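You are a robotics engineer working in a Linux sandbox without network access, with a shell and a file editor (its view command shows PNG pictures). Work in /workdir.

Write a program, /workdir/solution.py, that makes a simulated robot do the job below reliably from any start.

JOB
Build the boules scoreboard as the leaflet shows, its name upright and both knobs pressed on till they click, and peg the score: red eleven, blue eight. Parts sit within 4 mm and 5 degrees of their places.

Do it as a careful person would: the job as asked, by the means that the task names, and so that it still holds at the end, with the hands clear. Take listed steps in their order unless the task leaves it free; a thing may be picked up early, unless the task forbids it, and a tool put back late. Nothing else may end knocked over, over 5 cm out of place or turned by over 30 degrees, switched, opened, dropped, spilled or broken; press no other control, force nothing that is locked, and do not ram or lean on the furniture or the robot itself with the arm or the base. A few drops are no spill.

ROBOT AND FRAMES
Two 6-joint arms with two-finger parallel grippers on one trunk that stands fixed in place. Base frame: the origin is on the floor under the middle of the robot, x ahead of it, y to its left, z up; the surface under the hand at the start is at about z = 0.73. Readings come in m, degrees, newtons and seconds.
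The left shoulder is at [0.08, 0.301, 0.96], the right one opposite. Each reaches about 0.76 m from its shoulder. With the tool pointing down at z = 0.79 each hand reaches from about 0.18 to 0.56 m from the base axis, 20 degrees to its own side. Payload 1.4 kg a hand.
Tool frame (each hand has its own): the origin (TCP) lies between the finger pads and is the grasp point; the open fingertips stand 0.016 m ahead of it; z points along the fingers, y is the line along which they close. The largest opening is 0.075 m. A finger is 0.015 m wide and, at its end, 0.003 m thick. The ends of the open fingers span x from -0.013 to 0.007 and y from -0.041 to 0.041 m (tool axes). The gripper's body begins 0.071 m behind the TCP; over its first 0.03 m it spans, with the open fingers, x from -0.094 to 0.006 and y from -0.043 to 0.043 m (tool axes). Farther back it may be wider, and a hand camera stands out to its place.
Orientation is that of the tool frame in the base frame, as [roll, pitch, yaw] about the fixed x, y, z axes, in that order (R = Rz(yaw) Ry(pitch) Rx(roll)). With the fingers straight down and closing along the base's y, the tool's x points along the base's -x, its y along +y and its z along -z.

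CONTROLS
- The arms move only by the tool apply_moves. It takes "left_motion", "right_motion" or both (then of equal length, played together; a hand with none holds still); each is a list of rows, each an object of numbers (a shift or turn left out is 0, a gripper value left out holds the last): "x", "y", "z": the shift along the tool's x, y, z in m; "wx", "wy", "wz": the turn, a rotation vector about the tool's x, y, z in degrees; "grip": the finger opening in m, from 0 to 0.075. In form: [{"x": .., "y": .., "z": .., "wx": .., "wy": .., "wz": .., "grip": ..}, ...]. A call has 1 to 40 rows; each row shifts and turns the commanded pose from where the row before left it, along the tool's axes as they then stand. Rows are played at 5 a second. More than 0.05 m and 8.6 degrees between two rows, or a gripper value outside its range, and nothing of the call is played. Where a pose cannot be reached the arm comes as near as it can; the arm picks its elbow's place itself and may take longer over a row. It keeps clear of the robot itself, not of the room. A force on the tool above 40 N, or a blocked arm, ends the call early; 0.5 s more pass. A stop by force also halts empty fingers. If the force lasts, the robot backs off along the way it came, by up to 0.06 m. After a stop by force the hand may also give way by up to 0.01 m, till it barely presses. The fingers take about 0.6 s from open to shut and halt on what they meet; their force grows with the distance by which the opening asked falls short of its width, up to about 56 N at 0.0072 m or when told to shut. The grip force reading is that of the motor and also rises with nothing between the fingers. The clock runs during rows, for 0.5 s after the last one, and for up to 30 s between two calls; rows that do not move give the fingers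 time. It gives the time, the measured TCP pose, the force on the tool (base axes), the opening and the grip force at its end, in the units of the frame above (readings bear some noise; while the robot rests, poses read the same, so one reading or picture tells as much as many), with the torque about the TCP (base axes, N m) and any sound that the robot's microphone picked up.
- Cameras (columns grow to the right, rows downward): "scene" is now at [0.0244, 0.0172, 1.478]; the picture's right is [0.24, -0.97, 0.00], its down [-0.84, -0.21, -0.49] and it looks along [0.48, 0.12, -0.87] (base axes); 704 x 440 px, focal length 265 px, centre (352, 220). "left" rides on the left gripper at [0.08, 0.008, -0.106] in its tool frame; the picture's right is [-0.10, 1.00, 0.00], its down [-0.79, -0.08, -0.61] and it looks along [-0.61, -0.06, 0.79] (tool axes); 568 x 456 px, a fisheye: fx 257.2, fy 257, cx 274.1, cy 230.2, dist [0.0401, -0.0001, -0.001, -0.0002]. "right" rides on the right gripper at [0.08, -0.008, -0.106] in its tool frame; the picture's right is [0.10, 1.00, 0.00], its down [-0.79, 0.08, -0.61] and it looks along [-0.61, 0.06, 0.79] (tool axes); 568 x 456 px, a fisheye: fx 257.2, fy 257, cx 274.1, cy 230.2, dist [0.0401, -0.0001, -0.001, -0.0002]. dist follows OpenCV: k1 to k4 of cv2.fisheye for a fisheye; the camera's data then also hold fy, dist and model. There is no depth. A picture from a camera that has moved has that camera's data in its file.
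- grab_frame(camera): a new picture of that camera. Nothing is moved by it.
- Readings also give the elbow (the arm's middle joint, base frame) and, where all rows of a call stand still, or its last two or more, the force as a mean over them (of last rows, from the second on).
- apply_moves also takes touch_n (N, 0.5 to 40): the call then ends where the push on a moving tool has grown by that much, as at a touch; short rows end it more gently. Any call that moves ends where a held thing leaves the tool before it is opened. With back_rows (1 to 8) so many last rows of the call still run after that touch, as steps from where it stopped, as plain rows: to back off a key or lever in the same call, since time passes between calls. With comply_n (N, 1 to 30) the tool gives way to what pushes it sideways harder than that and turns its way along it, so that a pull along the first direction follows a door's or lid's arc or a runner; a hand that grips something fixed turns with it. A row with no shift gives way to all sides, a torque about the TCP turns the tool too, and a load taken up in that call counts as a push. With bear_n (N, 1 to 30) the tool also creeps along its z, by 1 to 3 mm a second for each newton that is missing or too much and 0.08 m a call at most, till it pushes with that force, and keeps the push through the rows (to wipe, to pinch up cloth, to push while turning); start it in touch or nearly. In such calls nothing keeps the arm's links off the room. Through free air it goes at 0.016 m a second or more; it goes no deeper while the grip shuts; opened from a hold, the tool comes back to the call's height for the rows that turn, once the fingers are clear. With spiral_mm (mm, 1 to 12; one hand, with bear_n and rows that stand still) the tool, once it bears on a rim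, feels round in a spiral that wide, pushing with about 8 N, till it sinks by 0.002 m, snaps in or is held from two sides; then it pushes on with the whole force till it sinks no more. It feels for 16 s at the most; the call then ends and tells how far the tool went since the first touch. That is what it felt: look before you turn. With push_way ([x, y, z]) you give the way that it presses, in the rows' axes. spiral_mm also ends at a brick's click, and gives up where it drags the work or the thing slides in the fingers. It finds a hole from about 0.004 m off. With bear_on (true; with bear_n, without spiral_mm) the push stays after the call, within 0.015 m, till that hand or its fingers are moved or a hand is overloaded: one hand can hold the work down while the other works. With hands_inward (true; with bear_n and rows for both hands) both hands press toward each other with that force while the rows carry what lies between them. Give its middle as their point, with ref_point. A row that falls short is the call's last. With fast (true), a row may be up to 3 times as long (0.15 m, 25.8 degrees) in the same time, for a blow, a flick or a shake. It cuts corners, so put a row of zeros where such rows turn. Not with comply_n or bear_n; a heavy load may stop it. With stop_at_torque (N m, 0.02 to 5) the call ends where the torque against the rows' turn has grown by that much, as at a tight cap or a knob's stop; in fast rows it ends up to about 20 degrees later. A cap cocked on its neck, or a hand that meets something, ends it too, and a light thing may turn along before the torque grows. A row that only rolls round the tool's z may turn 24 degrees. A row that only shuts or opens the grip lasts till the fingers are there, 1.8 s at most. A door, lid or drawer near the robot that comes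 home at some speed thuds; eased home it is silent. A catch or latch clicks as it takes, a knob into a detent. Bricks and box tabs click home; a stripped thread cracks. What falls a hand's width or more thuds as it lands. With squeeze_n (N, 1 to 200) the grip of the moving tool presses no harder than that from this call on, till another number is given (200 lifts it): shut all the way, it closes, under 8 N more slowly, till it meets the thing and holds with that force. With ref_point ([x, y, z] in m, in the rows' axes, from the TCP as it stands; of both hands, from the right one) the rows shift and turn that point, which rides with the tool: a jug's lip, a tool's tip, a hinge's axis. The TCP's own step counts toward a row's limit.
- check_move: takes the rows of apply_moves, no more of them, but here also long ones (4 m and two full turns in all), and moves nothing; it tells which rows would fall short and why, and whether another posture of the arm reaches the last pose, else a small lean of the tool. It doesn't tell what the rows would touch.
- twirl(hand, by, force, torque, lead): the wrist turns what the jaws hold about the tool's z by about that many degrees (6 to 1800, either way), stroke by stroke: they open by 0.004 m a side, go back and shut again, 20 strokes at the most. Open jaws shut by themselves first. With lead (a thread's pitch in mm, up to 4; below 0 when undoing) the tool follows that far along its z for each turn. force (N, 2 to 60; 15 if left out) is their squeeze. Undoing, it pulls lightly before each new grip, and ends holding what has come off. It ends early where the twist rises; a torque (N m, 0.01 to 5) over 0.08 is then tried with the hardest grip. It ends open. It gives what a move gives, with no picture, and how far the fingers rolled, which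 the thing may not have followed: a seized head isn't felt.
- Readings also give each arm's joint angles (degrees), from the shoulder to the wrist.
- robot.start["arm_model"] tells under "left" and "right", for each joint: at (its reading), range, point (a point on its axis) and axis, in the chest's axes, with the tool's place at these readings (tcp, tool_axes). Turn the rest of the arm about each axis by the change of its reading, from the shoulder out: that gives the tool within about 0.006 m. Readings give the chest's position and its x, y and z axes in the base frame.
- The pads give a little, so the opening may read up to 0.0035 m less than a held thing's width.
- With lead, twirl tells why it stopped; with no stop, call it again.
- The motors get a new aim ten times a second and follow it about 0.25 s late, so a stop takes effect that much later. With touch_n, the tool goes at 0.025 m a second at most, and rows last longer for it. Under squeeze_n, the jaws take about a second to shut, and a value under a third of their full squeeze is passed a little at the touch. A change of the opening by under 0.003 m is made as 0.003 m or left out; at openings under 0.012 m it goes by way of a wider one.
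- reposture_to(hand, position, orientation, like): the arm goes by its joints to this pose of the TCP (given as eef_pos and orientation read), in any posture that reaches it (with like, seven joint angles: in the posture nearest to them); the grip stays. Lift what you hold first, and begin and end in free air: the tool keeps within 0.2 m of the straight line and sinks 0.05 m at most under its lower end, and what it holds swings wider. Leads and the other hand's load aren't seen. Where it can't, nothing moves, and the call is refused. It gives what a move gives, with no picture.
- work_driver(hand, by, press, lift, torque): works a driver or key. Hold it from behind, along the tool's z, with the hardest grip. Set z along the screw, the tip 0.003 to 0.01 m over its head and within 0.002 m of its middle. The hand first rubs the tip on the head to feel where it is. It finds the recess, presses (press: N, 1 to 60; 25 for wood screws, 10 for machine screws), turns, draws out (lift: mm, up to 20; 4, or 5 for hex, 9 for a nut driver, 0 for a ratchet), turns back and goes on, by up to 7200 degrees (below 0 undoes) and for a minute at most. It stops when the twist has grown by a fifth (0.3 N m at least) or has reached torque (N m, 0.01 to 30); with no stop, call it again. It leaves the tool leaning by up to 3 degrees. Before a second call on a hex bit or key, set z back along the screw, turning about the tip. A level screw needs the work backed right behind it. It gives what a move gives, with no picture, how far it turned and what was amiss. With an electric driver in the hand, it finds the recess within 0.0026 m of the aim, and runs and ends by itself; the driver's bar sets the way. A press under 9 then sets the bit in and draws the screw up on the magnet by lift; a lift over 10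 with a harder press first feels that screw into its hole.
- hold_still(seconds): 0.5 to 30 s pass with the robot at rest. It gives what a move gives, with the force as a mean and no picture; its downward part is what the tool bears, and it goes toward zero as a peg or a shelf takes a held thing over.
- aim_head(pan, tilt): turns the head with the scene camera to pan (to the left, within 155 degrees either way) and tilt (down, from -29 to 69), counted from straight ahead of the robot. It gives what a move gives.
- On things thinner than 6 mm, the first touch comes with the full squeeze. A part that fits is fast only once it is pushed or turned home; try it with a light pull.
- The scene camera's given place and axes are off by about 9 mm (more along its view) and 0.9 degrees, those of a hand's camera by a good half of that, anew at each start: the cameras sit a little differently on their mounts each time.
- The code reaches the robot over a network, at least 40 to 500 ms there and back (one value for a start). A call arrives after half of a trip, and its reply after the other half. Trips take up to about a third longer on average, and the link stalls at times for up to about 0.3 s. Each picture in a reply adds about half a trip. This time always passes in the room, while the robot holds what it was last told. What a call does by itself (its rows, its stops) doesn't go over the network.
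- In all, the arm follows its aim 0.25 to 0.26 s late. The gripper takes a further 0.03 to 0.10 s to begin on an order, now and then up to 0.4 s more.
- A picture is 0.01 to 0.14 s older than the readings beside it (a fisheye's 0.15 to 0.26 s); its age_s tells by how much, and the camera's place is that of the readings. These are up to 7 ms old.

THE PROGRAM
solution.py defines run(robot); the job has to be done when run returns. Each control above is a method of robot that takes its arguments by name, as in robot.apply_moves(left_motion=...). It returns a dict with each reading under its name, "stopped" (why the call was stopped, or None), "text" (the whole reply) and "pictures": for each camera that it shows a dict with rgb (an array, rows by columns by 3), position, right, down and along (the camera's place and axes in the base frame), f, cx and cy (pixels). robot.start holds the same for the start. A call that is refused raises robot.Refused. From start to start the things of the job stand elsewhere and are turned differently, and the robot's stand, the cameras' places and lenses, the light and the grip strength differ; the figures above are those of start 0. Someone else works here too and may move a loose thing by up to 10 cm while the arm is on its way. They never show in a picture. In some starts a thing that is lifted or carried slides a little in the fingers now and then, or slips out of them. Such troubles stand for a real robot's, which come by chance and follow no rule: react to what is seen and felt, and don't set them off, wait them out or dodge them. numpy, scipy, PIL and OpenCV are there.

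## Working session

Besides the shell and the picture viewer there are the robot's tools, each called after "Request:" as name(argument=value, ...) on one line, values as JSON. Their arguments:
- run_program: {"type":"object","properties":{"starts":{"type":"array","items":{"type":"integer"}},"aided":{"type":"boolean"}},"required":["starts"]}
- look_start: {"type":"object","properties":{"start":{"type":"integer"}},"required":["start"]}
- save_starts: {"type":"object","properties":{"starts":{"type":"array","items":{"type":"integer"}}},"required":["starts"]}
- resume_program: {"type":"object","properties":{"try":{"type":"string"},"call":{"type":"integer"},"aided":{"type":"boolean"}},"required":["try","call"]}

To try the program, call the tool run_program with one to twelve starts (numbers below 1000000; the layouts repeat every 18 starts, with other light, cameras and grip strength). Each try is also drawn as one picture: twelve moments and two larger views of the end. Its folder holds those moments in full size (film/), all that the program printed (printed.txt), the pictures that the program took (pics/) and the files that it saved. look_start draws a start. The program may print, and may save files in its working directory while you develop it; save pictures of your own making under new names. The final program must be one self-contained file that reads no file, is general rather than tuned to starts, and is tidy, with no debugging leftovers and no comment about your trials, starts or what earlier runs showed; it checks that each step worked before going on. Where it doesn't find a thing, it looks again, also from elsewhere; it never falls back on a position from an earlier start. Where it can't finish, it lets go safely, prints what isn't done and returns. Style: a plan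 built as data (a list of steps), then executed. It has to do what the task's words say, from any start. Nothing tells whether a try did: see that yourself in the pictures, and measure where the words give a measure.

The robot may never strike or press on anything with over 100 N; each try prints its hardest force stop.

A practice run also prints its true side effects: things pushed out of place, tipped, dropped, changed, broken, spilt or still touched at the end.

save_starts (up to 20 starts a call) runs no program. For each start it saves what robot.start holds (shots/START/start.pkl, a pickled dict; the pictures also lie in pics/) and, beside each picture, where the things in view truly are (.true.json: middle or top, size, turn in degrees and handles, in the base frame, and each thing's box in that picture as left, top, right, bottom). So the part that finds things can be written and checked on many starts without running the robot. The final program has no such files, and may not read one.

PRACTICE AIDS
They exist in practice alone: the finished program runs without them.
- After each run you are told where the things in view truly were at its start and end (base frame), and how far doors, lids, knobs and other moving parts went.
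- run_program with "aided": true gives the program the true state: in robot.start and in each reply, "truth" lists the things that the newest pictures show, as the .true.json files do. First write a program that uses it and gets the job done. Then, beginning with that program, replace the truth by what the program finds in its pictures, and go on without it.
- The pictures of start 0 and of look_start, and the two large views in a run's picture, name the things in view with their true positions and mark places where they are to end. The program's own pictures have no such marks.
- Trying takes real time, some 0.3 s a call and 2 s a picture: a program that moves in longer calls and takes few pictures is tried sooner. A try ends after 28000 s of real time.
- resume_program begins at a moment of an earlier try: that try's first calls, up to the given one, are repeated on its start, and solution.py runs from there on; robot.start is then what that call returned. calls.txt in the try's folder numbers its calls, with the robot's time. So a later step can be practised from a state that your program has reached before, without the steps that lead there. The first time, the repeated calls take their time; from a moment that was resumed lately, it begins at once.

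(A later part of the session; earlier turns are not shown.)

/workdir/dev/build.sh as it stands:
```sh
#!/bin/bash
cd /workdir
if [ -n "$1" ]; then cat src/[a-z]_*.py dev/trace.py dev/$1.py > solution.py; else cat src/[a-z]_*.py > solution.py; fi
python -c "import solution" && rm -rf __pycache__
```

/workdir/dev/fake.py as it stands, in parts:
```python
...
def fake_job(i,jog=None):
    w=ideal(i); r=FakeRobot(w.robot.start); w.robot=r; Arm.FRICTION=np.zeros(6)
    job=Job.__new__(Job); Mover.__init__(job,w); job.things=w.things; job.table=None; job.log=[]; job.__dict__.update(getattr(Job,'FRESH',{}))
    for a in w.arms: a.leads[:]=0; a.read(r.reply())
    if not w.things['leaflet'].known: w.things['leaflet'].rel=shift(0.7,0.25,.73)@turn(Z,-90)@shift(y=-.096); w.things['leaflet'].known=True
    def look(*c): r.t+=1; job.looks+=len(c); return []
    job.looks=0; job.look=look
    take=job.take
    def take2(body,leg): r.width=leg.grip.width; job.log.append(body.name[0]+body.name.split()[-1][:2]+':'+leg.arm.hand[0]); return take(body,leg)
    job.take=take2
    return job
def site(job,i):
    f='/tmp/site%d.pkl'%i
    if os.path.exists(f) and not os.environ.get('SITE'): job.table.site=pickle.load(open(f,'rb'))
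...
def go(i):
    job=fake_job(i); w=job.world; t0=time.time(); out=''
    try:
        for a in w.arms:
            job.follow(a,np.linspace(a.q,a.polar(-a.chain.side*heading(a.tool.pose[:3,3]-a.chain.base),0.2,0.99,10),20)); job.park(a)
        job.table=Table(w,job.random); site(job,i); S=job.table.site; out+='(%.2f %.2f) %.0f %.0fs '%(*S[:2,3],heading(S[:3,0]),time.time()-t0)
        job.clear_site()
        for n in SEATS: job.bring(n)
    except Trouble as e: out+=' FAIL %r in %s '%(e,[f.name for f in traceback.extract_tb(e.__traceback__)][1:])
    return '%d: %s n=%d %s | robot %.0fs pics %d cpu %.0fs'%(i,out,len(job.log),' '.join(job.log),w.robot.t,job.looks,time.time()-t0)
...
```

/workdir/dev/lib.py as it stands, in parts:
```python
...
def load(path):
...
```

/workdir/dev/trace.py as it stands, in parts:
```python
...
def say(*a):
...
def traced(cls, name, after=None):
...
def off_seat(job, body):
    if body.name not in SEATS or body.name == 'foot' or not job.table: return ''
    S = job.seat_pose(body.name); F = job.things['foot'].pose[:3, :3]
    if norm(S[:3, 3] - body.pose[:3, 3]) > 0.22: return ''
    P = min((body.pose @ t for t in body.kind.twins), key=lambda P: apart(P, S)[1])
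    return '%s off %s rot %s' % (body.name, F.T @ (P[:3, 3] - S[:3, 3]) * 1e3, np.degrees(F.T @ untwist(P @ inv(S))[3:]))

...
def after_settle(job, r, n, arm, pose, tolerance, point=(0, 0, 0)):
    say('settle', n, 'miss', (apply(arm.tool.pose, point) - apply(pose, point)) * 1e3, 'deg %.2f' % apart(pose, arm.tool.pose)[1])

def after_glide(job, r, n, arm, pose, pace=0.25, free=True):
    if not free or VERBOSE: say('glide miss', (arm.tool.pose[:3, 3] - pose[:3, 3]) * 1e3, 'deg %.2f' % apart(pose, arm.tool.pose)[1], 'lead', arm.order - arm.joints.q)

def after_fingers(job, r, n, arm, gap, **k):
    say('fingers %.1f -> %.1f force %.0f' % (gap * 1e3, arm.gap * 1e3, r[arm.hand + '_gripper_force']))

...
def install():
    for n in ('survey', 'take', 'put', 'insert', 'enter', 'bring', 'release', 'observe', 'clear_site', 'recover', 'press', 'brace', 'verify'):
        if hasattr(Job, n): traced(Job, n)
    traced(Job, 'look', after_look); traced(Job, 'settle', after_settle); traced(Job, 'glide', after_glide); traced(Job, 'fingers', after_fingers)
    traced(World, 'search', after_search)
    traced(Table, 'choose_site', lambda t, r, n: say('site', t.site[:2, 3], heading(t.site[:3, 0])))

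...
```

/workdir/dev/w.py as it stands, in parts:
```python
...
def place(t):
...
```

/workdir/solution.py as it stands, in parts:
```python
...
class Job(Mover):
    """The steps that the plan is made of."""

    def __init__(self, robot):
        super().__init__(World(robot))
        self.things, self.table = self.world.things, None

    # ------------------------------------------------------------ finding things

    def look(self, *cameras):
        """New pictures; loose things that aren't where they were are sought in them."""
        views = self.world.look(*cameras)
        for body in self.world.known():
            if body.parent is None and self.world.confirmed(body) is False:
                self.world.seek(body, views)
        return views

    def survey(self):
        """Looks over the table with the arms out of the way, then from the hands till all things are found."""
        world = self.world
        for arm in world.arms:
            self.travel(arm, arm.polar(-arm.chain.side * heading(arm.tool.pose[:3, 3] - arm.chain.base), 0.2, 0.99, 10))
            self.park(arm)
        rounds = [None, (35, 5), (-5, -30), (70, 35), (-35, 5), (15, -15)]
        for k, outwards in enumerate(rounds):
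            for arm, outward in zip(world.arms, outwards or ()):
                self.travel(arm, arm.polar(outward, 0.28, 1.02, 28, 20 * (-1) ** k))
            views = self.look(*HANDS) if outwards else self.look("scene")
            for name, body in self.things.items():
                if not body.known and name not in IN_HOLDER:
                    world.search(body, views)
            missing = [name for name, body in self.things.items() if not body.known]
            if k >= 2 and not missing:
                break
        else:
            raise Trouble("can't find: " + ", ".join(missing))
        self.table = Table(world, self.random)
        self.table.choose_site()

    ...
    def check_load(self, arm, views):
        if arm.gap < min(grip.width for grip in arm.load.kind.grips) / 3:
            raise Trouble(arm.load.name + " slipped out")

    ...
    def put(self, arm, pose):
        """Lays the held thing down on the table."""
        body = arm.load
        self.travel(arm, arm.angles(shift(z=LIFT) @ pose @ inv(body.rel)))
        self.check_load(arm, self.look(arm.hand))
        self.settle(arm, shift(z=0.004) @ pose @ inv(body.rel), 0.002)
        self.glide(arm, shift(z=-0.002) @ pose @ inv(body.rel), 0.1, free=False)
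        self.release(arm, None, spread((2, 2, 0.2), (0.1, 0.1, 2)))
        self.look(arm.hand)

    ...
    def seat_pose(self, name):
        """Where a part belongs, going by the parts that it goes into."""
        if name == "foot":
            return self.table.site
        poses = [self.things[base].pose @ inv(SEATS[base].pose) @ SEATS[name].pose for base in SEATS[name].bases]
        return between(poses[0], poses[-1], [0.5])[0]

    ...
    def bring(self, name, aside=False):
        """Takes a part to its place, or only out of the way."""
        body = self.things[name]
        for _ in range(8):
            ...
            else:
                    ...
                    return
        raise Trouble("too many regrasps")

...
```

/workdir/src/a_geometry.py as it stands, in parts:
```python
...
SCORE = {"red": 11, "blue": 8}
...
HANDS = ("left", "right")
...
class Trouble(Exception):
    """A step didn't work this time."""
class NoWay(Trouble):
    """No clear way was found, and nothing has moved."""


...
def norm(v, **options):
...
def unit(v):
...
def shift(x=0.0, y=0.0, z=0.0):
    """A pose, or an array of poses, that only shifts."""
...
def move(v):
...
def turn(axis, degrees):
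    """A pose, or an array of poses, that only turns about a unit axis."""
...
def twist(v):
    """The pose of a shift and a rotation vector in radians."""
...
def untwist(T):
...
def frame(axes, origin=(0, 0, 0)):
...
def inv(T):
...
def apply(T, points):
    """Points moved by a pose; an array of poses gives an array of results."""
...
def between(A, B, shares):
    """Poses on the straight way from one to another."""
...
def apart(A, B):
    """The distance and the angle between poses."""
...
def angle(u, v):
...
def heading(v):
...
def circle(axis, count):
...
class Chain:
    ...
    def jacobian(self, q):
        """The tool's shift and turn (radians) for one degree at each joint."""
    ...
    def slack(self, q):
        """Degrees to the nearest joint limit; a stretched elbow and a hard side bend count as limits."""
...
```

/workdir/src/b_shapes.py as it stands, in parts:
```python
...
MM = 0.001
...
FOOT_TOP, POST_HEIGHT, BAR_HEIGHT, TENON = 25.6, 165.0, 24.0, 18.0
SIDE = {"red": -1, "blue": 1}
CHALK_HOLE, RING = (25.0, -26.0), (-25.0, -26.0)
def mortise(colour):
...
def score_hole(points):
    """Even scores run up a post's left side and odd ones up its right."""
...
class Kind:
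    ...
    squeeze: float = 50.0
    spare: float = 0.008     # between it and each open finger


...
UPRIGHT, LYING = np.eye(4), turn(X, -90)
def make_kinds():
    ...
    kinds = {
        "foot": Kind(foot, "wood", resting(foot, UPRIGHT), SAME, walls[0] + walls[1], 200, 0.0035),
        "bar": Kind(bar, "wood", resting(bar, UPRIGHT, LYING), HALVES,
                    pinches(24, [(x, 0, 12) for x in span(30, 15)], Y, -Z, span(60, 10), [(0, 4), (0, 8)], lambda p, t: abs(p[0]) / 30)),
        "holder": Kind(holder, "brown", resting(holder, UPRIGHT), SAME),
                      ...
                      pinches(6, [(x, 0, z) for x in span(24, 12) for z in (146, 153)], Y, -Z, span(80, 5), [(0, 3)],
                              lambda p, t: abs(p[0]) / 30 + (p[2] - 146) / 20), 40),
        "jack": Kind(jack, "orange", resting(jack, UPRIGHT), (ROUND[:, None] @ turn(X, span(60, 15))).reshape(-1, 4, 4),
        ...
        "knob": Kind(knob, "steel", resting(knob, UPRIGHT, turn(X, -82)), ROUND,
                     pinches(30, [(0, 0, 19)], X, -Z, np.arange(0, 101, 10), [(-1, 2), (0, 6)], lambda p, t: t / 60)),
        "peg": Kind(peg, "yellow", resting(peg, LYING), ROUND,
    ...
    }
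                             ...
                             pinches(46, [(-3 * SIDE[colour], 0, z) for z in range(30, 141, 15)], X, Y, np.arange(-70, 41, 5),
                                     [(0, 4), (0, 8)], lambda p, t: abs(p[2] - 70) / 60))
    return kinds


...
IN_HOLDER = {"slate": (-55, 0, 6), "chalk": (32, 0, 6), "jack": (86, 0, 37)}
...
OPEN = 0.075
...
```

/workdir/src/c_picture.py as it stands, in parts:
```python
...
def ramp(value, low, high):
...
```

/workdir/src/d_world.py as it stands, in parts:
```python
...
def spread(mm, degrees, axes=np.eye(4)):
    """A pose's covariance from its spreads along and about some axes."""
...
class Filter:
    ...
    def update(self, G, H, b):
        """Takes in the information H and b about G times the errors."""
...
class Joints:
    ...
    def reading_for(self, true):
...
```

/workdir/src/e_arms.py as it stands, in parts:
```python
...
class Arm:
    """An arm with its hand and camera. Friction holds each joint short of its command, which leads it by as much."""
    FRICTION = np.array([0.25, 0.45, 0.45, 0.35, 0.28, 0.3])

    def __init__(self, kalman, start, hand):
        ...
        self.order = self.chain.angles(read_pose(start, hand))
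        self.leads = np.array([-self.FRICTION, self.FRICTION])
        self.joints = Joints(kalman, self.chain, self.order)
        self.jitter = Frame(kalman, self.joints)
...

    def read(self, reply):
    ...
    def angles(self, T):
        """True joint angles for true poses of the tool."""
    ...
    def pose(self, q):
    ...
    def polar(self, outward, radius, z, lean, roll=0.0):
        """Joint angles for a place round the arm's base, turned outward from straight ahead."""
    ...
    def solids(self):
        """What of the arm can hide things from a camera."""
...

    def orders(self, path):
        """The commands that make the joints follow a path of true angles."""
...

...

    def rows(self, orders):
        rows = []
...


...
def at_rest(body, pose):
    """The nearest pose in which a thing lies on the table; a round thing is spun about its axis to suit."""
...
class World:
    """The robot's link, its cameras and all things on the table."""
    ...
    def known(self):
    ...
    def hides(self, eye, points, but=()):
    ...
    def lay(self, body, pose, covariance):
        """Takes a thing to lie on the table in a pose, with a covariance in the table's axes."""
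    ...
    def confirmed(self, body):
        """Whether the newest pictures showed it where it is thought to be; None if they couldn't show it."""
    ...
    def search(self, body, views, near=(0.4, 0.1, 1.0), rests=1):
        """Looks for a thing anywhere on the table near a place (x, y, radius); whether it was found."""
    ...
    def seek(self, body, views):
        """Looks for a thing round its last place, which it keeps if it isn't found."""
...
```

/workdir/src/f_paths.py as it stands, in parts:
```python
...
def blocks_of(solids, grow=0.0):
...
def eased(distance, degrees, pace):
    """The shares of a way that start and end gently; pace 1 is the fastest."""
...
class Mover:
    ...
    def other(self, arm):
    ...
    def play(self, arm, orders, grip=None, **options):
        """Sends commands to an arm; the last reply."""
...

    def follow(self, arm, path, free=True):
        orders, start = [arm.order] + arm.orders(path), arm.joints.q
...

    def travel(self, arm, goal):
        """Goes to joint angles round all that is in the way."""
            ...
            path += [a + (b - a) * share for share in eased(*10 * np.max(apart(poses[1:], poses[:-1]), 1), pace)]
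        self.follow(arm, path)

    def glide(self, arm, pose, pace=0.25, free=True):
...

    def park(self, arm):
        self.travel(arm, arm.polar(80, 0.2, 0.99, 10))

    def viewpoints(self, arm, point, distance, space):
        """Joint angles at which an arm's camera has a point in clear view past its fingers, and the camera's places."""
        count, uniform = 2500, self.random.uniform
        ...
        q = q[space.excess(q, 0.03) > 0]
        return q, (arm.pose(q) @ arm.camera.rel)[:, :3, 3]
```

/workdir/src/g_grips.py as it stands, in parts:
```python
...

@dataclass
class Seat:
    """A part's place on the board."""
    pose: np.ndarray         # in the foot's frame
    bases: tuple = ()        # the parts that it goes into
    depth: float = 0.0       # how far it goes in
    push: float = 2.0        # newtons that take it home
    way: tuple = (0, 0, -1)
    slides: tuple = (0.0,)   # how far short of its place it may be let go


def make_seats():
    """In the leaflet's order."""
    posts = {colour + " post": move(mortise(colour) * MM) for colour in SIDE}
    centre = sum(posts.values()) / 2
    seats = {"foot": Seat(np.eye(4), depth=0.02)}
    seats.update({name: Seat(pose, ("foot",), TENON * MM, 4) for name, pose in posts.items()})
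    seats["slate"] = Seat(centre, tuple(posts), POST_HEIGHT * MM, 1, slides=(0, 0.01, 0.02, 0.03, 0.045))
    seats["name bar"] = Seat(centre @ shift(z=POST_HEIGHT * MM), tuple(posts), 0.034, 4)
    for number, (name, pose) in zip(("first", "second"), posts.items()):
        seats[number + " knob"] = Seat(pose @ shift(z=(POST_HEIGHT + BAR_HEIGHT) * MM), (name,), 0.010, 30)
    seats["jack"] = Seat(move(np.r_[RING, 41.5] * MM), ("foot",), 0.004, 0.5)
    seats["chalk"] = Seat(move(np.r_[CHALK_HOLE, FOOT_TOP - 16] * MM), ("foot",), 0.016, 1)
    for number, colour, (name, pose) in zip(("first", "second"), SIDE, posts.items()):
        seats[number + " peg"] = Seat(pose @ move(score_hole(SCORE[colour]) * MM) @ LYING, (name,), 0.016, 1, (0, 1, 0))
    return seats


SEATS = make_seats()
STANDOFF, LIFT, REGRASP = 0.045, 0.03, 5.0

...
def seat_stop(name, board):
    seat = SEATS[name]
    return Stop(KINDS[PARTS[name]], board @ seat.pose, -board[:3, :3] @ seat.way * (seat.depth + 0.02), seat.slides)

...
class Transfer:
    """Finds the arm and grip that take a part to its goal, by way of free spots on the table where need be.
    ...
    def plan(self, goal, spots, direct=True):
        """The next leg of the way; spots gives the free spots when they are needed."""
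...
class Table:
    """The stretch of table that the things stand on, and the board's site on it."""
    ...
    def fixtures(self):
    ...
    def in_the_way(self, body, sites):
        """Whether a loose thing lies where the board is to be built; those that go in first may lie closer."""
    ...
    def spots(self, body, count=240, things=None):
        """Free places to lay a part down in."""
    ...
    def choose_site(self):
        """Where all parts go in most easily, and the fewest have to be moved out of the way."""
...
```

```bash
cd /workdir; python - <<'E'
import re
p='src/e_arms.py'; s=open(p).read()
s=s.replace('''    """An arm with its hand and camera. Friction holds each joint short of its command, which leads it by as much."""
    FRICTION = np.array([0.25, 0.45, 0.45, 0.35, 0.28, 0.3])
''','''    """An arm with its hand and camera. Each joint is a spring with friction, so its command has to lead it."""
    STIFFNESS = np.array([1.4, 1.4, 1.4, 0.175, 0.175, 0.175])      # N m a degree
    FRICTION = np.array([0.18, 0.35, 0.3, 0.33, 0.3, 0.28])         # degrees
''')
s=s.replace('''        self.leads = np.array([-self.FRICTION, self.FRICTION])
''','''        self.trim, self.burden = np.zeros(6), 0.0
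''')
a=s.index('    def orders(self, path):'); b=s.index('    def rows(self, orders):')
s=s[:a]+'''    def strain(self, q, force, point):
        """The leads at which the joints press with a force at a point of the tool."""
        lever = self.chain.pose(q)[:3, :3] @ point
        return np.degrees(self.chain.jacobian(q)).T @ np.r_[force, np.cross(lever, force)] / self.STIFFNESS

    def give(self, q, way, point):
        """How far a point of the tool yields to one newton along a way."""
        return np.radians(self.strain(q, way, point) ** 2 @ self.STIFFNESS)

    def bias(self, q):
        """The leads that hold the arm and its load still."""
        return self.trim + (self.strain(q, self.burden * Z, self.load.rel[:3] @ np.r_[self.load.shape.middle, 1]) if self.load else 0)

    def orders(self, path, friction=1.0):
        """The commands that make the joints follow a path of true angles."""
        orders, last = [], self.joints.q
        way = np.clip((self.order - last - self.bias(self.q)) / self.FRICTION, -1, 1)
        for true in path:
            q = self.joints.reading_for(true)
            moves = np.abs(q - last) > 0.025
            way, last = np.where(moves, np.sign(q - last), way), np.where(moves, q, last)
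            orders.append(last + friction * way * self.FRICTION + self.bias(true))
        return np.array(orders)

'''+s[b:]
open(p,'w').write(s)

p='src/b_shapes.py'; s=open(p).read()
s=s.replace('''    spare: float = 0.008     # between it and each open finger
''','''    weight: float = 0.1
    spare: float = 0.008     # between it and each open finger
''')
s=s.replace("walls[0] + walls[1], 200, 0.0035)","walls[0] + walls[1], 200, 4.8, 0.0035)")
s=s.replace("lambda p, t: abs(p[0]) / 30)),","lambda p, t: abs(p[0]) / 30),\n                    200, 0.8),")
s=s.replace("(p[2] - 146) / 20), 40),","(p[2] - 146) / 20), 200, 2.2),")
s=s.replace("lambda p, t: t / 60)),","lambda p, t: t / 60), 200, 0.5),")
s=s.replace("lambda p, t: abs(p[2] - 70) / 60))","lambda p, t: abs(p[2] - 70) / 60), 200, 0.95)")
open(p,'w').write(s)

p='src/f_paths.py'; s=open(p).read()
a=s.index('    def follow(self, arm, path, free=True):'); b=s.index('    def travel(self, arm, goal):')
s=s[:a]+s[b:]
a=s.index("        self.follow(arm, path)\n"); b=s.index('    def park(self, arm):')
s=s[:a]+'''        arm.trim = np.zeros(6)
        self.play(arm, arm.orders(path))

    def straight(self, arm, pose, pace):
        path = arm.angles(between(arm.tool.pose, pose, eased(*apart(arm.tool.pose, pose), pace)))
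        if arm.chain.slack(path).min() < -4:
            raise Trouble("out of reach")
        return path

    def glide(self, arm, pose, pace=0.25):
        """Goes straight to a pose of the tool."""
        self.play(arm, arm.orders(self.straight(arm, pose, pace)))

    def settle(self, arm, pose, tolerance, point=(0, 0, 0)):
        """Brings a point of the tool to where a pose puts it, in free air; a dying tremble frees the joints of their friction."""
        tremble = np.linspace(3, 0, 12)[:, None] * (-1) ** np.arange(12)[:, None] * arm.FRICTION
        for gain in (0.8, 0.6, 0.5, 0.4, 0.4):
            miss = norm(apply(pose, point) - apply(arm.tool.pose, point))
            if miss < tolerance and apart(pose, arm.tool.pose)[1] < 0.3 + 0.3 * tolerance / MM:
                break
            orders = arm.orders(self.straight(arm, pose, 0.25), friction=0)
            self.play(arm, np.vstack([orders, orders[-1] + tremble]))
            arm.trim = arm.trim + gain * np.clip(arm.angles(pose) - arm.q, -2, 2)

    def stir(self, arm, pose, point, way, force, radii, sway=0.0):
        """Bears on a point along a way while it circles round where a pose puts it, and the tool sways about that way."""
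        turns = np.arange(len(radii)) * 45.0 + self.random.uniform(0, 360)
        centre = apply(pose, point)
        poses = move(centre + np.asarray(radii)[:, None] * (turn(way, turns)[:, :3, :3] @ circle(way, 1)[0]))
        path = arm.angles(poses @ turn(way, sway * np.sin(np.radians(0.6 * turns)) * radii / max(max(radii), 1e-6)) @ move(-centre) @ pose)
        self.play(arm, arm.orders(path) + arm.strain(path[0], force * way, point))

    def relax(self, arm):
        """Lets whatever the hand touches take its load, and stops pressing on it."""
        arm.burden, arm.trim = 0.0, np.zeros(6)
        self.play(arm, np.linspace(arm.order, arm.joints.q, 3 + int(np.abs(arm.order - arm.joints.q).max() / 3))[1:])

    def fingers(self, arm, gap, **options):
        return self.play(arm, [arm.order], gap, **options)

'''+s[b:]
open(p,'w').write(s)
E
grep -n "follow(" src/*.py
```

```text
src/e_arms.py:175:                self._follow(view, arm.jaws)
src/e_arms.py:179:            self._follow(view, body)
src/e_arms.py:181:    def _follow(self, view, body):
src/e_arms.py:274:                self._follow(view, member)
```

```bash
cd /workdir; python - <<'E'
p='src/g_grips.py'; s=open(p).read()
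a=s.index('@dataclass\nclass Seat:'); b=s.index('SEATS = make_seats()')
s=s[:a]+'''@dataclass
class Seat:
    """A part's place on the board."""
    pose: np.ndarray         # in the foot's frame
    bases: tuple = ()        # the parts that it goes into
    depth: float = 0.0       # how far it goes in
    tips: tuple = ((0, 0, 0),)       # the part's points that go in first
    way: tuple = (0, 0, -1)  # in the part's frame
    slides: tuple = (0.0,)   # how far short of its place it may be let go
    clicks: bool = False


def make_seats():
    """In the leaflet's order."""
    posts = {colour + " post": move(mortise(colour) * MM) for colour in SIDE}
    centre = sum(posts.values()) / 2
    seats = {"foot": Seat(np.eye(4), depth=0.02)}
    seats.update({name: Seat(pose, ("foot",), TENON * MM, [-TENON * MM * Z]) for name, pose in posts.items()})
    seats["slate"] = Seat(centre, tuple(posts), POST_HEIGHT * MM, [-0.041 * X, 0.041 * X], slides=(0, 0.01, 0.02, 0.03, 0.045))
    seats["name bar"] = Seat(centre @ shift(z=POST_HEIGHT * MM), tuple(posts), 0.034, [-0.065 * X, 0.065 * X])
    for number, (name, pose) in zip(("first", "second"), posts.items()):
        seats[number + " knob"] = Seat(pose @ shift(z=(POST_HEIGHT + BAR_HEIGHT) * MM), (name,), 0.010, clicks=True)
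    seats["chalk"] = Seat(move(np.r_[CHALK_HOLE, FOOT_TOP - 16] * MM), ("foot",), 0.016)
    seats["jack"] = Seat(move(np.r_[RING, 41.5] * MM), ("foot",), 0.004, [-0.0145 * Z])
    for number, colour, (name, pose) in zip(("first", "second"), SIDE, posts.items()):
        seats[number + " peg"] = Seat(pose @ move(score_hole(SCORE[colour]) * MM) @ LYING, (name,), 0.016, [0.016 * Z], Z)
    return seats


'''+s[b:]
s=s.replace("-board[:3, :3] @ seat.way * (seat.depth + 0.02)","-(board @ seat.pose)[:3, :3] @ seat.way * (seat.depth + 0.02)")
open(p,'w').write(s)

p='src/f_paths.py'; s=open(p).read()
s=s.replace('''past its fingers, and the camera's places."""''','''past its fingers, and the camera's poses."""''')
s=s.replace("return q, (arm.pose(q) @ arm.camera.rel)[:, :3, 3]","return q, arm.pose(q) @ arm.camera.rel")
s+='''
    def observe(self, arm, points, across, avoid=()):
        """Brings an arm's camera to see some points, looking across the line of sight from another place."""
        space, centre = self.space(arm), np.mean(points, 0)
        space.blocks += blocks_of(avoid, 0.005)
        q, cameras = self.viewpoints(arm, centre, 0.17 + 0.4 * norm(points[-1] - points[0]), space)
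        seen, eyes = apply(inv(cameras), points), cameras[:, :3, 3]
        sights = unit(centre - eyes)
        scores = ramp(angle(seen, Z), 46, 36).min(1) * ramp(seen[..., 1] / seen[..., 2], 0.3, 0).min(1) / norm(seen, axis=-1).max(1)
        scores *= (norm(np.cross(sights, unit(centre - across)), axis=1) + 0.4) * ramp(-sights[:, 2], -0.3, 0.35) * ramp(-sights[:, 2], 1.4, 0.7)
        probes = np.vstack([point + 0.008 * circle(Z, 6) + 0.004 * Z for point in points])
        best = np.argsort(-scores)[:60]
        scores = [scores[k] * (0.1 + np.mean(~self.world.hides(eyes[k], probes, [self.other(arm).load]))) for k in best]
        for k in best[np.argsort(scores)[::-1][:3]]:
            try:
                return self.travel(arm, q[k])
            except NoWay:
                continue
'''
open(p,'w').write(s)
E
cat > src/h_job.py <<'E'


# ---------------------------------------------------------------- the job

def seat_pose(things, name):
    """Where a part belongs, going by the parts that it goes into."""
    seat = SEATS[name]
    poses = [things[base].pose @ inv(SEATS[base].pose) @ seat.pose for base in seat.bases]
    if len(poses) == 1:
        return poses[0]
    left, right = (apply(pose, tip + seat.depth * Z) for pose, tip in zip(poses, seat.tips))
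    x, z = unit(right - left), unit(sum(poses)[:3, 2])
    return frame([x, np.cross(z, x), z], (left + right) / 2 - seat.depth * z)


class Fitting:
    """A held part on the way into its seat, where it is to be let go so far short."""

    def __init__(self, things, arm, twin, short):
        self.things, self.arm, self.twin, self.short = things, arm, twin, short
        self.body, self.seat = arm.load, SEATS[arm.load.name]

    @property
    def home(self):
        return seat_pose(self.things, self.body.name)

    @property
    def way(self):
        return self.home[:3, :3] @ self.seat.way

    @property
    def tip(self):
        """In the tool's frame."""
        return apply(self.body.rel @ inv(self.twin), np.mean(self.seat.tips, 0))

    @property
    def out(self):
        """How far the part has still to go."""
        return (apply(self.aim(0.0), self.tip) - apply(self.arm.tool.pose, self.tip)) @ self.way

    def aim(self, out):
        """The tool's pose with the part in line with its seat and so far out of it."""
        return move(-out * self.way) @ self.home @ self.twin @ inv(self.body.rel)


class Job(Mover):
    """The steps that the plan is made of."""

    def __init__(self, robot):
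        super().__init__(World(robot))
        self.things, self.table = self.world.things, None

    # ------------------------------------------------------------ finding things

    def look(self, *cameras):
        """New pictures; loose things that aren't where they were are sought in them."""
        views = self.world.look(*cameras)
        for body in self.world.known():
            if body.parent is None and self.world.confirmed(body) is False:
                self.world.seek(body, views)
        return views

    def survey(self):
        """Looks over the table with the arms out of the way, then from the hands till all things are found."""
        world = self.world
        for arm in world.arms:
            self.travel(arm, arm.polar(-arm.chain.side * heading(arm.tool.pose[:3, 3] - arm.chain.base), 0.2, 0.99, 10))
            self.park(arm)
        rounds = [None, (35, 5), (-5, -30), (70, 35), (-35, 5), (15, -15)]
        for k, outwards in enumerate(rounds):
            for arm, outward in zip(world.arms, outwards or ()):
                self.travel(arm, arm.polar(outward, 0.28, 1.02, 28, 20 * (-1) ** k))
            views = self.look(*HANDS) if outwards else self.look("scene")
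            for name, body in self.things.items():
                if not body.known and name not in IN_HOLDER:
                    world.search(body, views)
            missing = [name for name, body in self.things.items() if not body.known]
            if k >= 2 and not missing:
                break
        else:
            raise Trouble("can't find: " + ", ".join(missing))
        self.table = Table(world, self.random)
        self.table.choose_site()

    # ------------------------------------------------------------ taking and leaving

    def take(self, body, leg):
        arm, grip, planned = leg.arm, leg.twin @ leg.grip.pose, body.pose
        self.park(self.other(arm))
        self.fingers(arm, min(leg.grip.width + 2 * body.kind.spare, OPEN))
        self.travel(arm, arm.angles(planned @ grip @ shift(z=-STANDOFF)))
        for back, tolerance in ((0.028, 0.003), (0.018, 0.001)):
            self.look(arm.hand)
            distance, degrees = apart(body.pose @ grip, planned @ grip)
            if not body.known or distance > 0.02 or degrees > 12:
                raise Trouble(body.name + " has moved")
            self.settle(arm, body.pose @ grip @ shift(z=-back), tolerance)
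        self.glide(arm, body.pose @ grip)
        self.fingers(arm, 0.0, squeeze_n=body.kind.squeeze)
        if not -0.005 < arm.gap - leg.grip.width < 0.003:
            self.fingers(arm, min(leg.grip.width + 2 * body.kind.spare, OPEN))
            self.glide(arm, arm.tool.pose @ shift(z=-STANDOFF))
            raise Trouble("missed " + body.name)
        # The pads centre the thing and square it up.
        slip = untwist(inv(body.pose @ grip) @ arm.tool.pose) * (1, 0, 1, 0, 1, 0)
        held = leg.grip.pose @ twist(slip)
        body.settle(arm.tool, inv(held), spread((1.5, 0.4, 1.5), (1, 2, 1), held) + spread(0.2, 0.1))
        arm.load, arm.burden = body, body.kind.weight
        lifted = shift(z=LIFT) @ arm.tool.pose
        self.glide(arm, lifted)
        self.settle(arm, lifted, 0.006)
        self.look(arm.hand)
        self.check_load(arm)

    def check_load(self, arm):
        if arm.gap < min(grip.width for grip in arm.load.kind.grips) / 3:
            raise Trouble(arm.load.name + " slipped out")

    def release(self, arm):
        """Opens the fingers and draws them back."""
        self.fingers(arm, min(arm.gap + 2 * arm.load.kind.spare, OPEN))
        arm.load = None
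        self.glide(arm, arm.tool.pose @ shift(z=-STANDOFF))

    def put(self, arm, pose):
        """Lays the held thing down on the table."""
        body = arm.load
        self.travel(arm, arm.angles(shift(z=LIFT) @ pose @ inv(body.rel)))
        self.look(arm.hand)
        self.check_load(arm)
        self.settle(arm, shift(z=0.01) @ pose @ inv(body.rel), 0.002)
        self.glide(arm, shift(z=-0.002) @ pose @ inv(body.rel), 0.1)
        self.relax(arm)
        self.world.lay(body, at_rest(body, body.pose), spread((2, 2, 0.2), (0.1, 0.1, 2)))
        self.release(arm)
        self.look(arm.hand)

    # ------------------------------------------------------------ putting together

    def insert(self, fitting):
        arm, body, seat, watcher = fitting.arm, fitting.body, fitting.seat, self.other(fitting.arm)
        self.travel(arm, arm.angles(fitting.aim(seat.depth + 0.02)))
        across = arm.camera.pose[:3, 3]
        for _ in range(4):
            swept = [(shape, move(fitting.way * deeper) @ T) for shape, T in arm.solids() for deeper in (0.02, fitting.out)]
            self.observe(watcher, apply(fitting.home, np.array(seat.tips)) - seat.depth * fitting.way, across, swept)
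            for above, tolerance in ((0.008, 0.002), (0.005, 0.0008)):
                self.look(*HANDS)
                self.check_load(arm)
                self.settle(arm, fitting.aim(seat.depth + above), tolerance, fitting.tip)
            if self.enter(fitting):
                break
            across = watcher.camera.pose[:3, 3]
            self.glide(arm, fitting.aim(seat.depth + 0.015))
        else:
            raise Trouble(body.name + " won't go in")
        self.look(*HANDS)
        if seat.clicks:
            self.press(fitting)
        if not fitting.short:
            self.relax(arm)
        base = self.things[seat.bases[0]]
        body.settle(base, inv(base.pose) @ fitting.home, spread(0.4, 0.6))
        self.release(arm)
        self.look(*HANDS)

    def enter(self, fitting):
        """Feels a part into its seat; whether it went all the way."""
        arm, seat, stalls = fitting.arm, fitting.seat, 0
        self.glide(arm, fitting.aim(seat.depth - 0.002), 0.05)
        while stalls < 4:
            out = fitting.out
            if out < fitting.short + (0.0025 if stalls > 1 else 0.0008):
                return True
            if seat.depth - out > 0.003 and not stalls:
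                self.glide(arm, fitting.aim(max(out - min(2 * (seat.depth - out), 0.02), fitting.short - 0.001)), 0.1)
            else:
                force = 0.004 / arm.give(arm.q, fitting.way, fitting.tip)
                radii = np.linspace(stalls + 0.5, stalls + 1.8, 16) * MM
                self.stir(arm, fitting.aim(out), fitting.tip, fitting.way, force, radii, 0.6 * (len(seat.tips) > 1))
            stalls = 0 if fitting.out < out - 0.001 else stalls + 1
        return seat.clicks and fitting.out < seat.depth - 0.002

    def press(self, fitting):
        arm = fitting.arm
        for force in range(4, 37, 4):
            q = arm.angles(fitting.aim(fitting.out))
            order = arm.orders([q], friction=0)[0] + arm.strain(q, force * fitting.way, fitting.tip)
            reply = self.play(arm, np.linspace(arm.order, order, 5)[1:])
            if "click" in reply["text"]:
                return

    def bring(self, name, aside=False):
        """Takes a part to its place, or only out of the way."""
        body = self.things[name]
        for _ in range(8):
            board = self.table.site if name == "foot" or aside else seat_pose(self.things, name) @ inv(SEATS[name].pose)
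            goal = seat_stop(name, board)
            if body.parent is None:
                self.world.lay(body, at_rest(body, body.pose), spread((2, 2, 0.2), (0.1, 0.1, 2)))
            leg = Transfer(self.world.arms, body, self.world.known()).plan(goal, lambda: self.table.spots(body), not aside)
            if leg.arm.load is not body:
                self.take(body, leg)
            elif leg.stop is goal and name != "foot":
                return self.insert(Fitting(self.things, leg.arm, goal.twins[leg.choice], goal.slides[leg.choice]))
            else:
                self.put(leg.arm, leg.stop.poses[leg.choice])
                if aside or leg.stop is goal:
                    return
        raise Trouble("too many regrasps")

    def clear_site(self):
        for body in self.world.known():
            if body not in self.table.fixtures() and body.name != "foot" and self.table.in_the_way(body, self.table.site):
                self.bring(body.name, aside=True)
E
python - <<'E'
p='/workdir/dev/trace.py'; s=open(p).read()
s=s.replace("S = job.seat_pose(body.name)","S = seat_pose(job.things, body.name)")
a=s.index('def after_glide'); b=s.index('def after_fingers')
s=s[:a]+'''FIT = None
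def state(job, arm):
    f = FIT
    if f is None or f.arm is not arm or arm.load is not f.body: return ''
    R = f.home[:3, :3]; A = f.aim(0.0)
    return 'tip %s rot %s' % ((R.T @ (apply(arm.tool.pose, f.tip) - apply(A, f.tip)) * 1e3).round(1), np.degrees(R.T @ untwist(arm.tool.pose @ inv(A))[3:]).round(1))

def after_glide(job, r, n, arm, pose, pace=0.25):
    say('glide miss', ((arm.tool.pose[:3, 3] - pose[:3, 3]) * 1e3).round(1), 'deg %.1f' % apart(pose, arm.tool.pose)[1], state(job, arm))

def after_stir(job, r, n, arm, pose, point, way, force, radii, sway=0):
    say('stir %.1f N r %.1f' % (force, radii[-1] * 1e3), state(job, arm))

def after_relax(job, r, n, arm):
    say('relax', state(job, arm))

def after_play(job, r, n, arm, *a, **k):
    if sys._getframe(2).f_code.co_name == 'press': say('push', state(job, arm), 'F', r[arm.hand + '_force'], 'lead', (arm.order - arm.joints.q).round(1))

_fit = Fitting.__init__
def _fit2(self, *a, **k):
    global FIT
    _fit(self, *a, **k); FIT = self
Fitting.__init__ = _fit2

'''+s[b:]
s=s.replace("traced(Job, 'fingers', after_fingers)","traced(Job, 'fingers', after_fingers)\n    traced(Job, 'stir', after_stir); traced(Job, 'relax', after_relax); traced(Job, 'play', after_play)")
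s=s.replace("'deg %.2f' % apart(pose, arm.tool.pose)[1])\n\nFIT","'deg %.2f' % apart(pose, arm.tool.pose)[1], 'trim', arm.trim.round(1))\n\nFIT")
s=s.replace("say('settle', n, 'miss', (apply(arm.tool.pose, point) - apply(pose, point)) * 1e3,","say('settle', n, 'miss', ((apply(arm.tool.pose, point) - apply(pose, point)) * 1e3).round(1),")
open(p,'w').write(s)
E
cat > dev/x1.py <<'E'

def experiment(robot):
    job = Job(robot)
    job.survey(); job.clear_site()
    for n in SEATS:
        for k in range(3):
            try:
                job.bring(n); break
            except Trouble as e:
                print(n, e)
                if 'has moved' not in str(e) and 'missed' not in str(e): return
E
python - <<'E'
p='/workdir/dev/fake.py'; s=open(p).read()
s=s.replace("for a in w.arms: a.leads[:]=0; a.read(r.reply())","for a in w.arms: a.read(r.reply())")
s=s.replace("Arm.FRICTION=np.zeros(6)","Arm.FRICTION=np.full(6,1e-6); Arm.STIFFNESS=np.full(6,1e4); Arm.give=lambda *a:0.002")
s=s.replace("job.follow(a,np.linspace(a.q,a.polar(-a.chain.side*heading(a.tool.pose[:3,3]-a.chain.base),0.2,0.99,10),20))","job.play(a,a.orders(np.linspace(a.q,a.polar(-a.chain.side*heading(a.tool.pose[:3,3]-a.chain.base),0.2,0.99,10),20)))")
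s=s.replace("    job.take=take2\n","    job.take=take2\n    def enter(f): job.glide(f.arm,f.aim(f.short)); return True\n    job.enter=enter; job.press=lambda f:None\n")
open(p,'w').write(s)
E
cd dev; time python fake.py 2 6
```

```text
2: (0.48 0.20) -130 0s  n=13 ffo:l rpo:l rpo:l bpo:l ssl:r nba:l fkn:l skn:l cch:l jja:l fpe:l fpe:l spe:l | robot 833s pics 125 cpu 35s
6: (0.42 0.05) -130 0s  n=13 ffo:l rpo:l bpo:l ssl:r nba:r fkn:r skn:l cch:l jja:r fpe:l fpe:l spe:r spe:l | robot 844s pics 125 cpu 39s
real	0m40.415s
user	1m12.035s
sys	0m0.233s
```

```bash
cd /workdir; dev/build.sh x1
```

```text
(no output)
```

Request:
run_program(starts=[2,6,9,12], aided=true)

```text
start 2: the program ran to its end; ended at 916 s after 335 calls; force stops 0; side effects: score red knob is still touched; picture: runs/011_start2/film.png
truly, at the start (base frame, m): scoreboard foot middle [0.412, 0.149, 0.745], turned -94.0 degrees; red score post middle [0.504, 0.474, 0.739], turned -101.0 degrees; score peg middle [0.328, -0.08, 0.737], turned -84.0 degrees; blue score post middle [0.36, 0.351, 0.739], turned -110.0 degrees; score peg middle [0.393, -0.162, 0.737], turned -110.0 degrees; slate middle [0.489, -0.061, 0.816], turned -88.0 degrees; chalk stick middle [0.492, -0.148, 0.766], turned -88.0 degrees; jack ball middle [0.493, -0.202, 0.767], turned -88.0 degrees; name bar middle [0.282, 0.174, 0.742], turned 108.0 degrees; ball knob middle [0.532, 0.06, 0.747], turned -18.0 degrees; ball knob middle [0.421, -0.028, 0.747], turned -78.0 degrees; slate holder middle [0.491, -0.116, 0.743], turned -88.0 degrees; scoreboard leaflet middle [0.715, 0.088, 0.863], turned -94.0 degrees
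truly, at the end (base frame, m): scoreboard foot middle [0.464, 0.198, 0.745], turned -150.0 degrees; red score post middle [0.53, 0.209, 0.847], turned -150.0 degrees; score peg middle [0.328, -0.08, 0.737], turned -84.0 degrees; blue score post middle [0.421, 0.147, 0.847], turned -150.0 degrees; score peg middle [0.393, -0.162, 0.737], turned -110.0 degrees; slate middle [0.474, 0.177, 0.836], turned 30.0 degrees; chalk stick middle [0.492, -0.148, 0.766], turned -88.0 degrees; jack ball middle [0.493, -0.202, 0.767], turned -88.0 degrees; name bar middle [0.476, 0.177, 0.933], turned -150.0 degrees; ball knob middle [0.533, 0.21, 0.962], turned -33.0 degrees; ball knob middle [0.421, -0.028, 0.747], turned -78.0 degrees; scoreboard leaflet middle [0.715, 0.088, 0.863], turned -94.0 degrees; slate holder middle [0.49, -0.116, 0.743], turned -88.0 degrees
foot foot has moved
first knob stopped in row 4 (left hand): the arm was blocked; the commanded pose is now the measured one

start 6: the program ran to its end; ended at 596 s after 196 calls; force stops 0; side effects: none; picture: runs/011_start6/film.png
truly, at the start (base frame, m): scoreboard foot middle [0.419, 0.119, 0.745], turned 139.0 degrees; red score post middle [0.336, 0.374, 0.739], turned -98.0 degrees; score peg middle [0.25, -0.105, 0.737], turned -76.0 degrees; blue score post middle [0.379, 0.285, 0.739], turned -90.0 degrees; score peg middle [0.211, -0.156, 0.737], turned -127.0 degrees; slate middle [0.516, -0.145, 0.816], turned -107.0 degrees; chalk stick middle [0.49, -0.228, 0.766], turned -107.0 degrees; jack ball middle [0.474, -0.279, 0.767], turned -107.0 degrees; name bar middle [0.347, -0.158, 0.742], turned -65.0 degrees; ball knob middle [0.509, -0.352, 0.747], turned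 -132.0 degrees; ball knob middle [0.198, 0.162, 0.747], turned 0.0 degrees; scoreboard leaflet middle [0.672, 0.183, 0.863], turned -91.0 degrees; slate holder middle [0.5, -0.197, 0.743], turned -107.0 degrees
truly, at the end (base frame, m): scoreboard foot middle [0.412, 0.051, 0.745], turned -120.0 degrees; red score post middle [0.462, 0.094, 0.846], turned -120.0 degrees; score peg middle [0.25, -0.105, 0.737], turned -76.0 degrees; blue score post middle [0.4, -0.014, 0.846], turned -120.0 degrees; score peg middle [0.211, -0.156, 0.737], turned -127.0 degrees; slate middle [0.43, 0.039, 0.836], turned -120.0 degrees; chalk stick middle [0.49, -0.228, 0.766], turned -106.0 degrees; jack ball middle [0.475, -0.28, 0.767], turned -106.0 degrees; name bar middle [0.347, -0.158, 0.742], turned -65.0 degrees; ball knob middle [0.509, -0.352, 0.747], turned -132.0 degrees; ball knob middle [0.198, 0.162, 0.747], turned 0.0 degrees; scoreboard leaflet middle [0.672, 0.183, 0.863], turned -91.0 degrees; slate holder middle [0.499, -0.197, 0.743], turned -106.0 degrees
slate out of reach

start 9: the program ran to its end; ended at 966 s after 336 calls; force stops 0; side effects: score red knob is still touched; picture: runs/011_start9/film.png
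truly, at the start (base frame, m): scoreboard foot middle [0.382, 0.001, 0.745], turned -91.0 degrees; red score post middle [0.387, 0.334, 0.739], turned -95.0 degrees; score peg middle [0.261, -0.171, 0.737], turned -89.0 degrees; blue score post middle [0.334, 0.249, 0.739], turned -86.0 degrees; score peg middle [0.255, -0.212, 0.737], turned -88.0 degrees; slate middle [0.547, -0.216, 0.816], turned -119.0 degrees; chalk stick middle [0.505, -0.292, 0.766], turned -119.0 degrees; jack ball middle [0.479, -0.339, 0.767], turned -119.0 degrees; name bar middle [0.43, 0.18, 0.742], turned 174.0 degrees; ball knob middle [0.239, -0.119, 0.747], turned -152.0 degrees; ball knob middle [0.32, -0.188, 0.747], turned 132.0 degrees; slate holder middle [0.52, -0.264, 0.743], turned -119.0 degrees; scoreboard leaflet middle [0.667, 0.203, 0.863], turned -88.0 degrees
truly, at the end (base frame, m): scoreboard foot middle [0.403, -0.021, 0.745], turned -141.0 degrees; red score post middle [0.466, 0.002, 0.847], turned -141.0 degrees; score peg middle [0.261, -0.171, 0.737], turned -89.0 degrees; blue score post middle [0.369, -0.077, 0.846], turned -140.0 degrees; score peg middle [0.255, -0.212, 0.737], turned -88.0 degrees; slate middle [0.416, -0.039, 0.836], turned -140.0 degrees; chalk stick middle [0.504, -0.291, 0.766], turned -119.0 degrees; jack ball middle [0.478, -0.339, 0.767], turned -119.0 degrees; name bar middle [0.418, -0.038, 0.933], turned -140.0 degrees; ball knob middle [0.468, 0.004, 0.962], turned 140.0 degrees; ball knob middle [0.32, -0.188, 0.747], turned 132.0 degrees; scoreboard leaflet middle [0.667, 0.203, 0.863], turned -88.0 degrees; slate holder middle [0.52, -0.263, 0.743], turned -119.0 degrees
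first knob stopped in row 4 (right hand): the arm was blocked; the commanded pose is now the measured one

start 12: the program ran to its end; ended at 280 s after 117 calls; force stops 0; side effects: none; picture: runs/011_start12/film.png
truly, at the start (base frame, m): scoreboard foot middle [0.426, 0.209, 0.745], turned -70.0 degrees; red score post middle [0.367, 0.489, 0.739], turned -79.0 degrees; score peg middle [0.268, 0.044, 0.737], turned -104.0 degrees; blue score post middle [0.4, 0.384, 0.739], turned -91.0 degrees; score peg middle [0.336, -0.093, 0.737], turned -64.0 degrees; slate middle [0.52, -0.077, 0.816], turned -83.0 degrees; chalk stick middle [0.53, -0.163, 0.766], turned -83.0 degrees; jack ball middle [0.537, -0.217, 0.767], turned -83.0 degrees; name bar middle [0.264, 0.173, 0.742], turned 89.0 degrees; ball knob middle [0.393, -0.029, 0.747], turned 151.0 degrees; ball knob middle [0.399, -0.126, 0.747], turned 101.0 degrees; slate holder middle [0.526, -0.131, 0.743], turned -83.0 degrees
truly, at the end (base frame, m): scoreboard foot middle [0.38, 0.149, 0.745], turned -83.0 degrees; red score post middle [0.367, 0.489, 0.739], turned -79.0 degrees; score peg middle [0.268, 0.044, 0.737], turned -104.0 degrees; blue score post middle [0.4, 0.384, 0.739], turned -91.0 degrees; score peg middle [0.336, -0.093, 0.737], turned -64.0 degrees; slate middle [0.52, -0.077, 0.816], turned -83.0 degrees; chalk stick middle [0.53, -0.163, 0.766], turned -83.0 degrees; jack ball middle [0.537, -0.217, 0.767], turned -83.0 degrees; name bar middle [0.264, 0.173, 0.742], turned 89.0 degrees; ball knob middle [0.393, -0.029, 0.747], turned 151.0 degrees; ball knob middle [0.399, -0.126, 0.747], turned 101.0 degrees; slate holder middle [0.526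, -0.131, 0.743], turned -83.0 degrees; scoreboard leaflet middle [0.685, 0.287, 0.863], turned -78.0 degrees
foot too many regrasps
```

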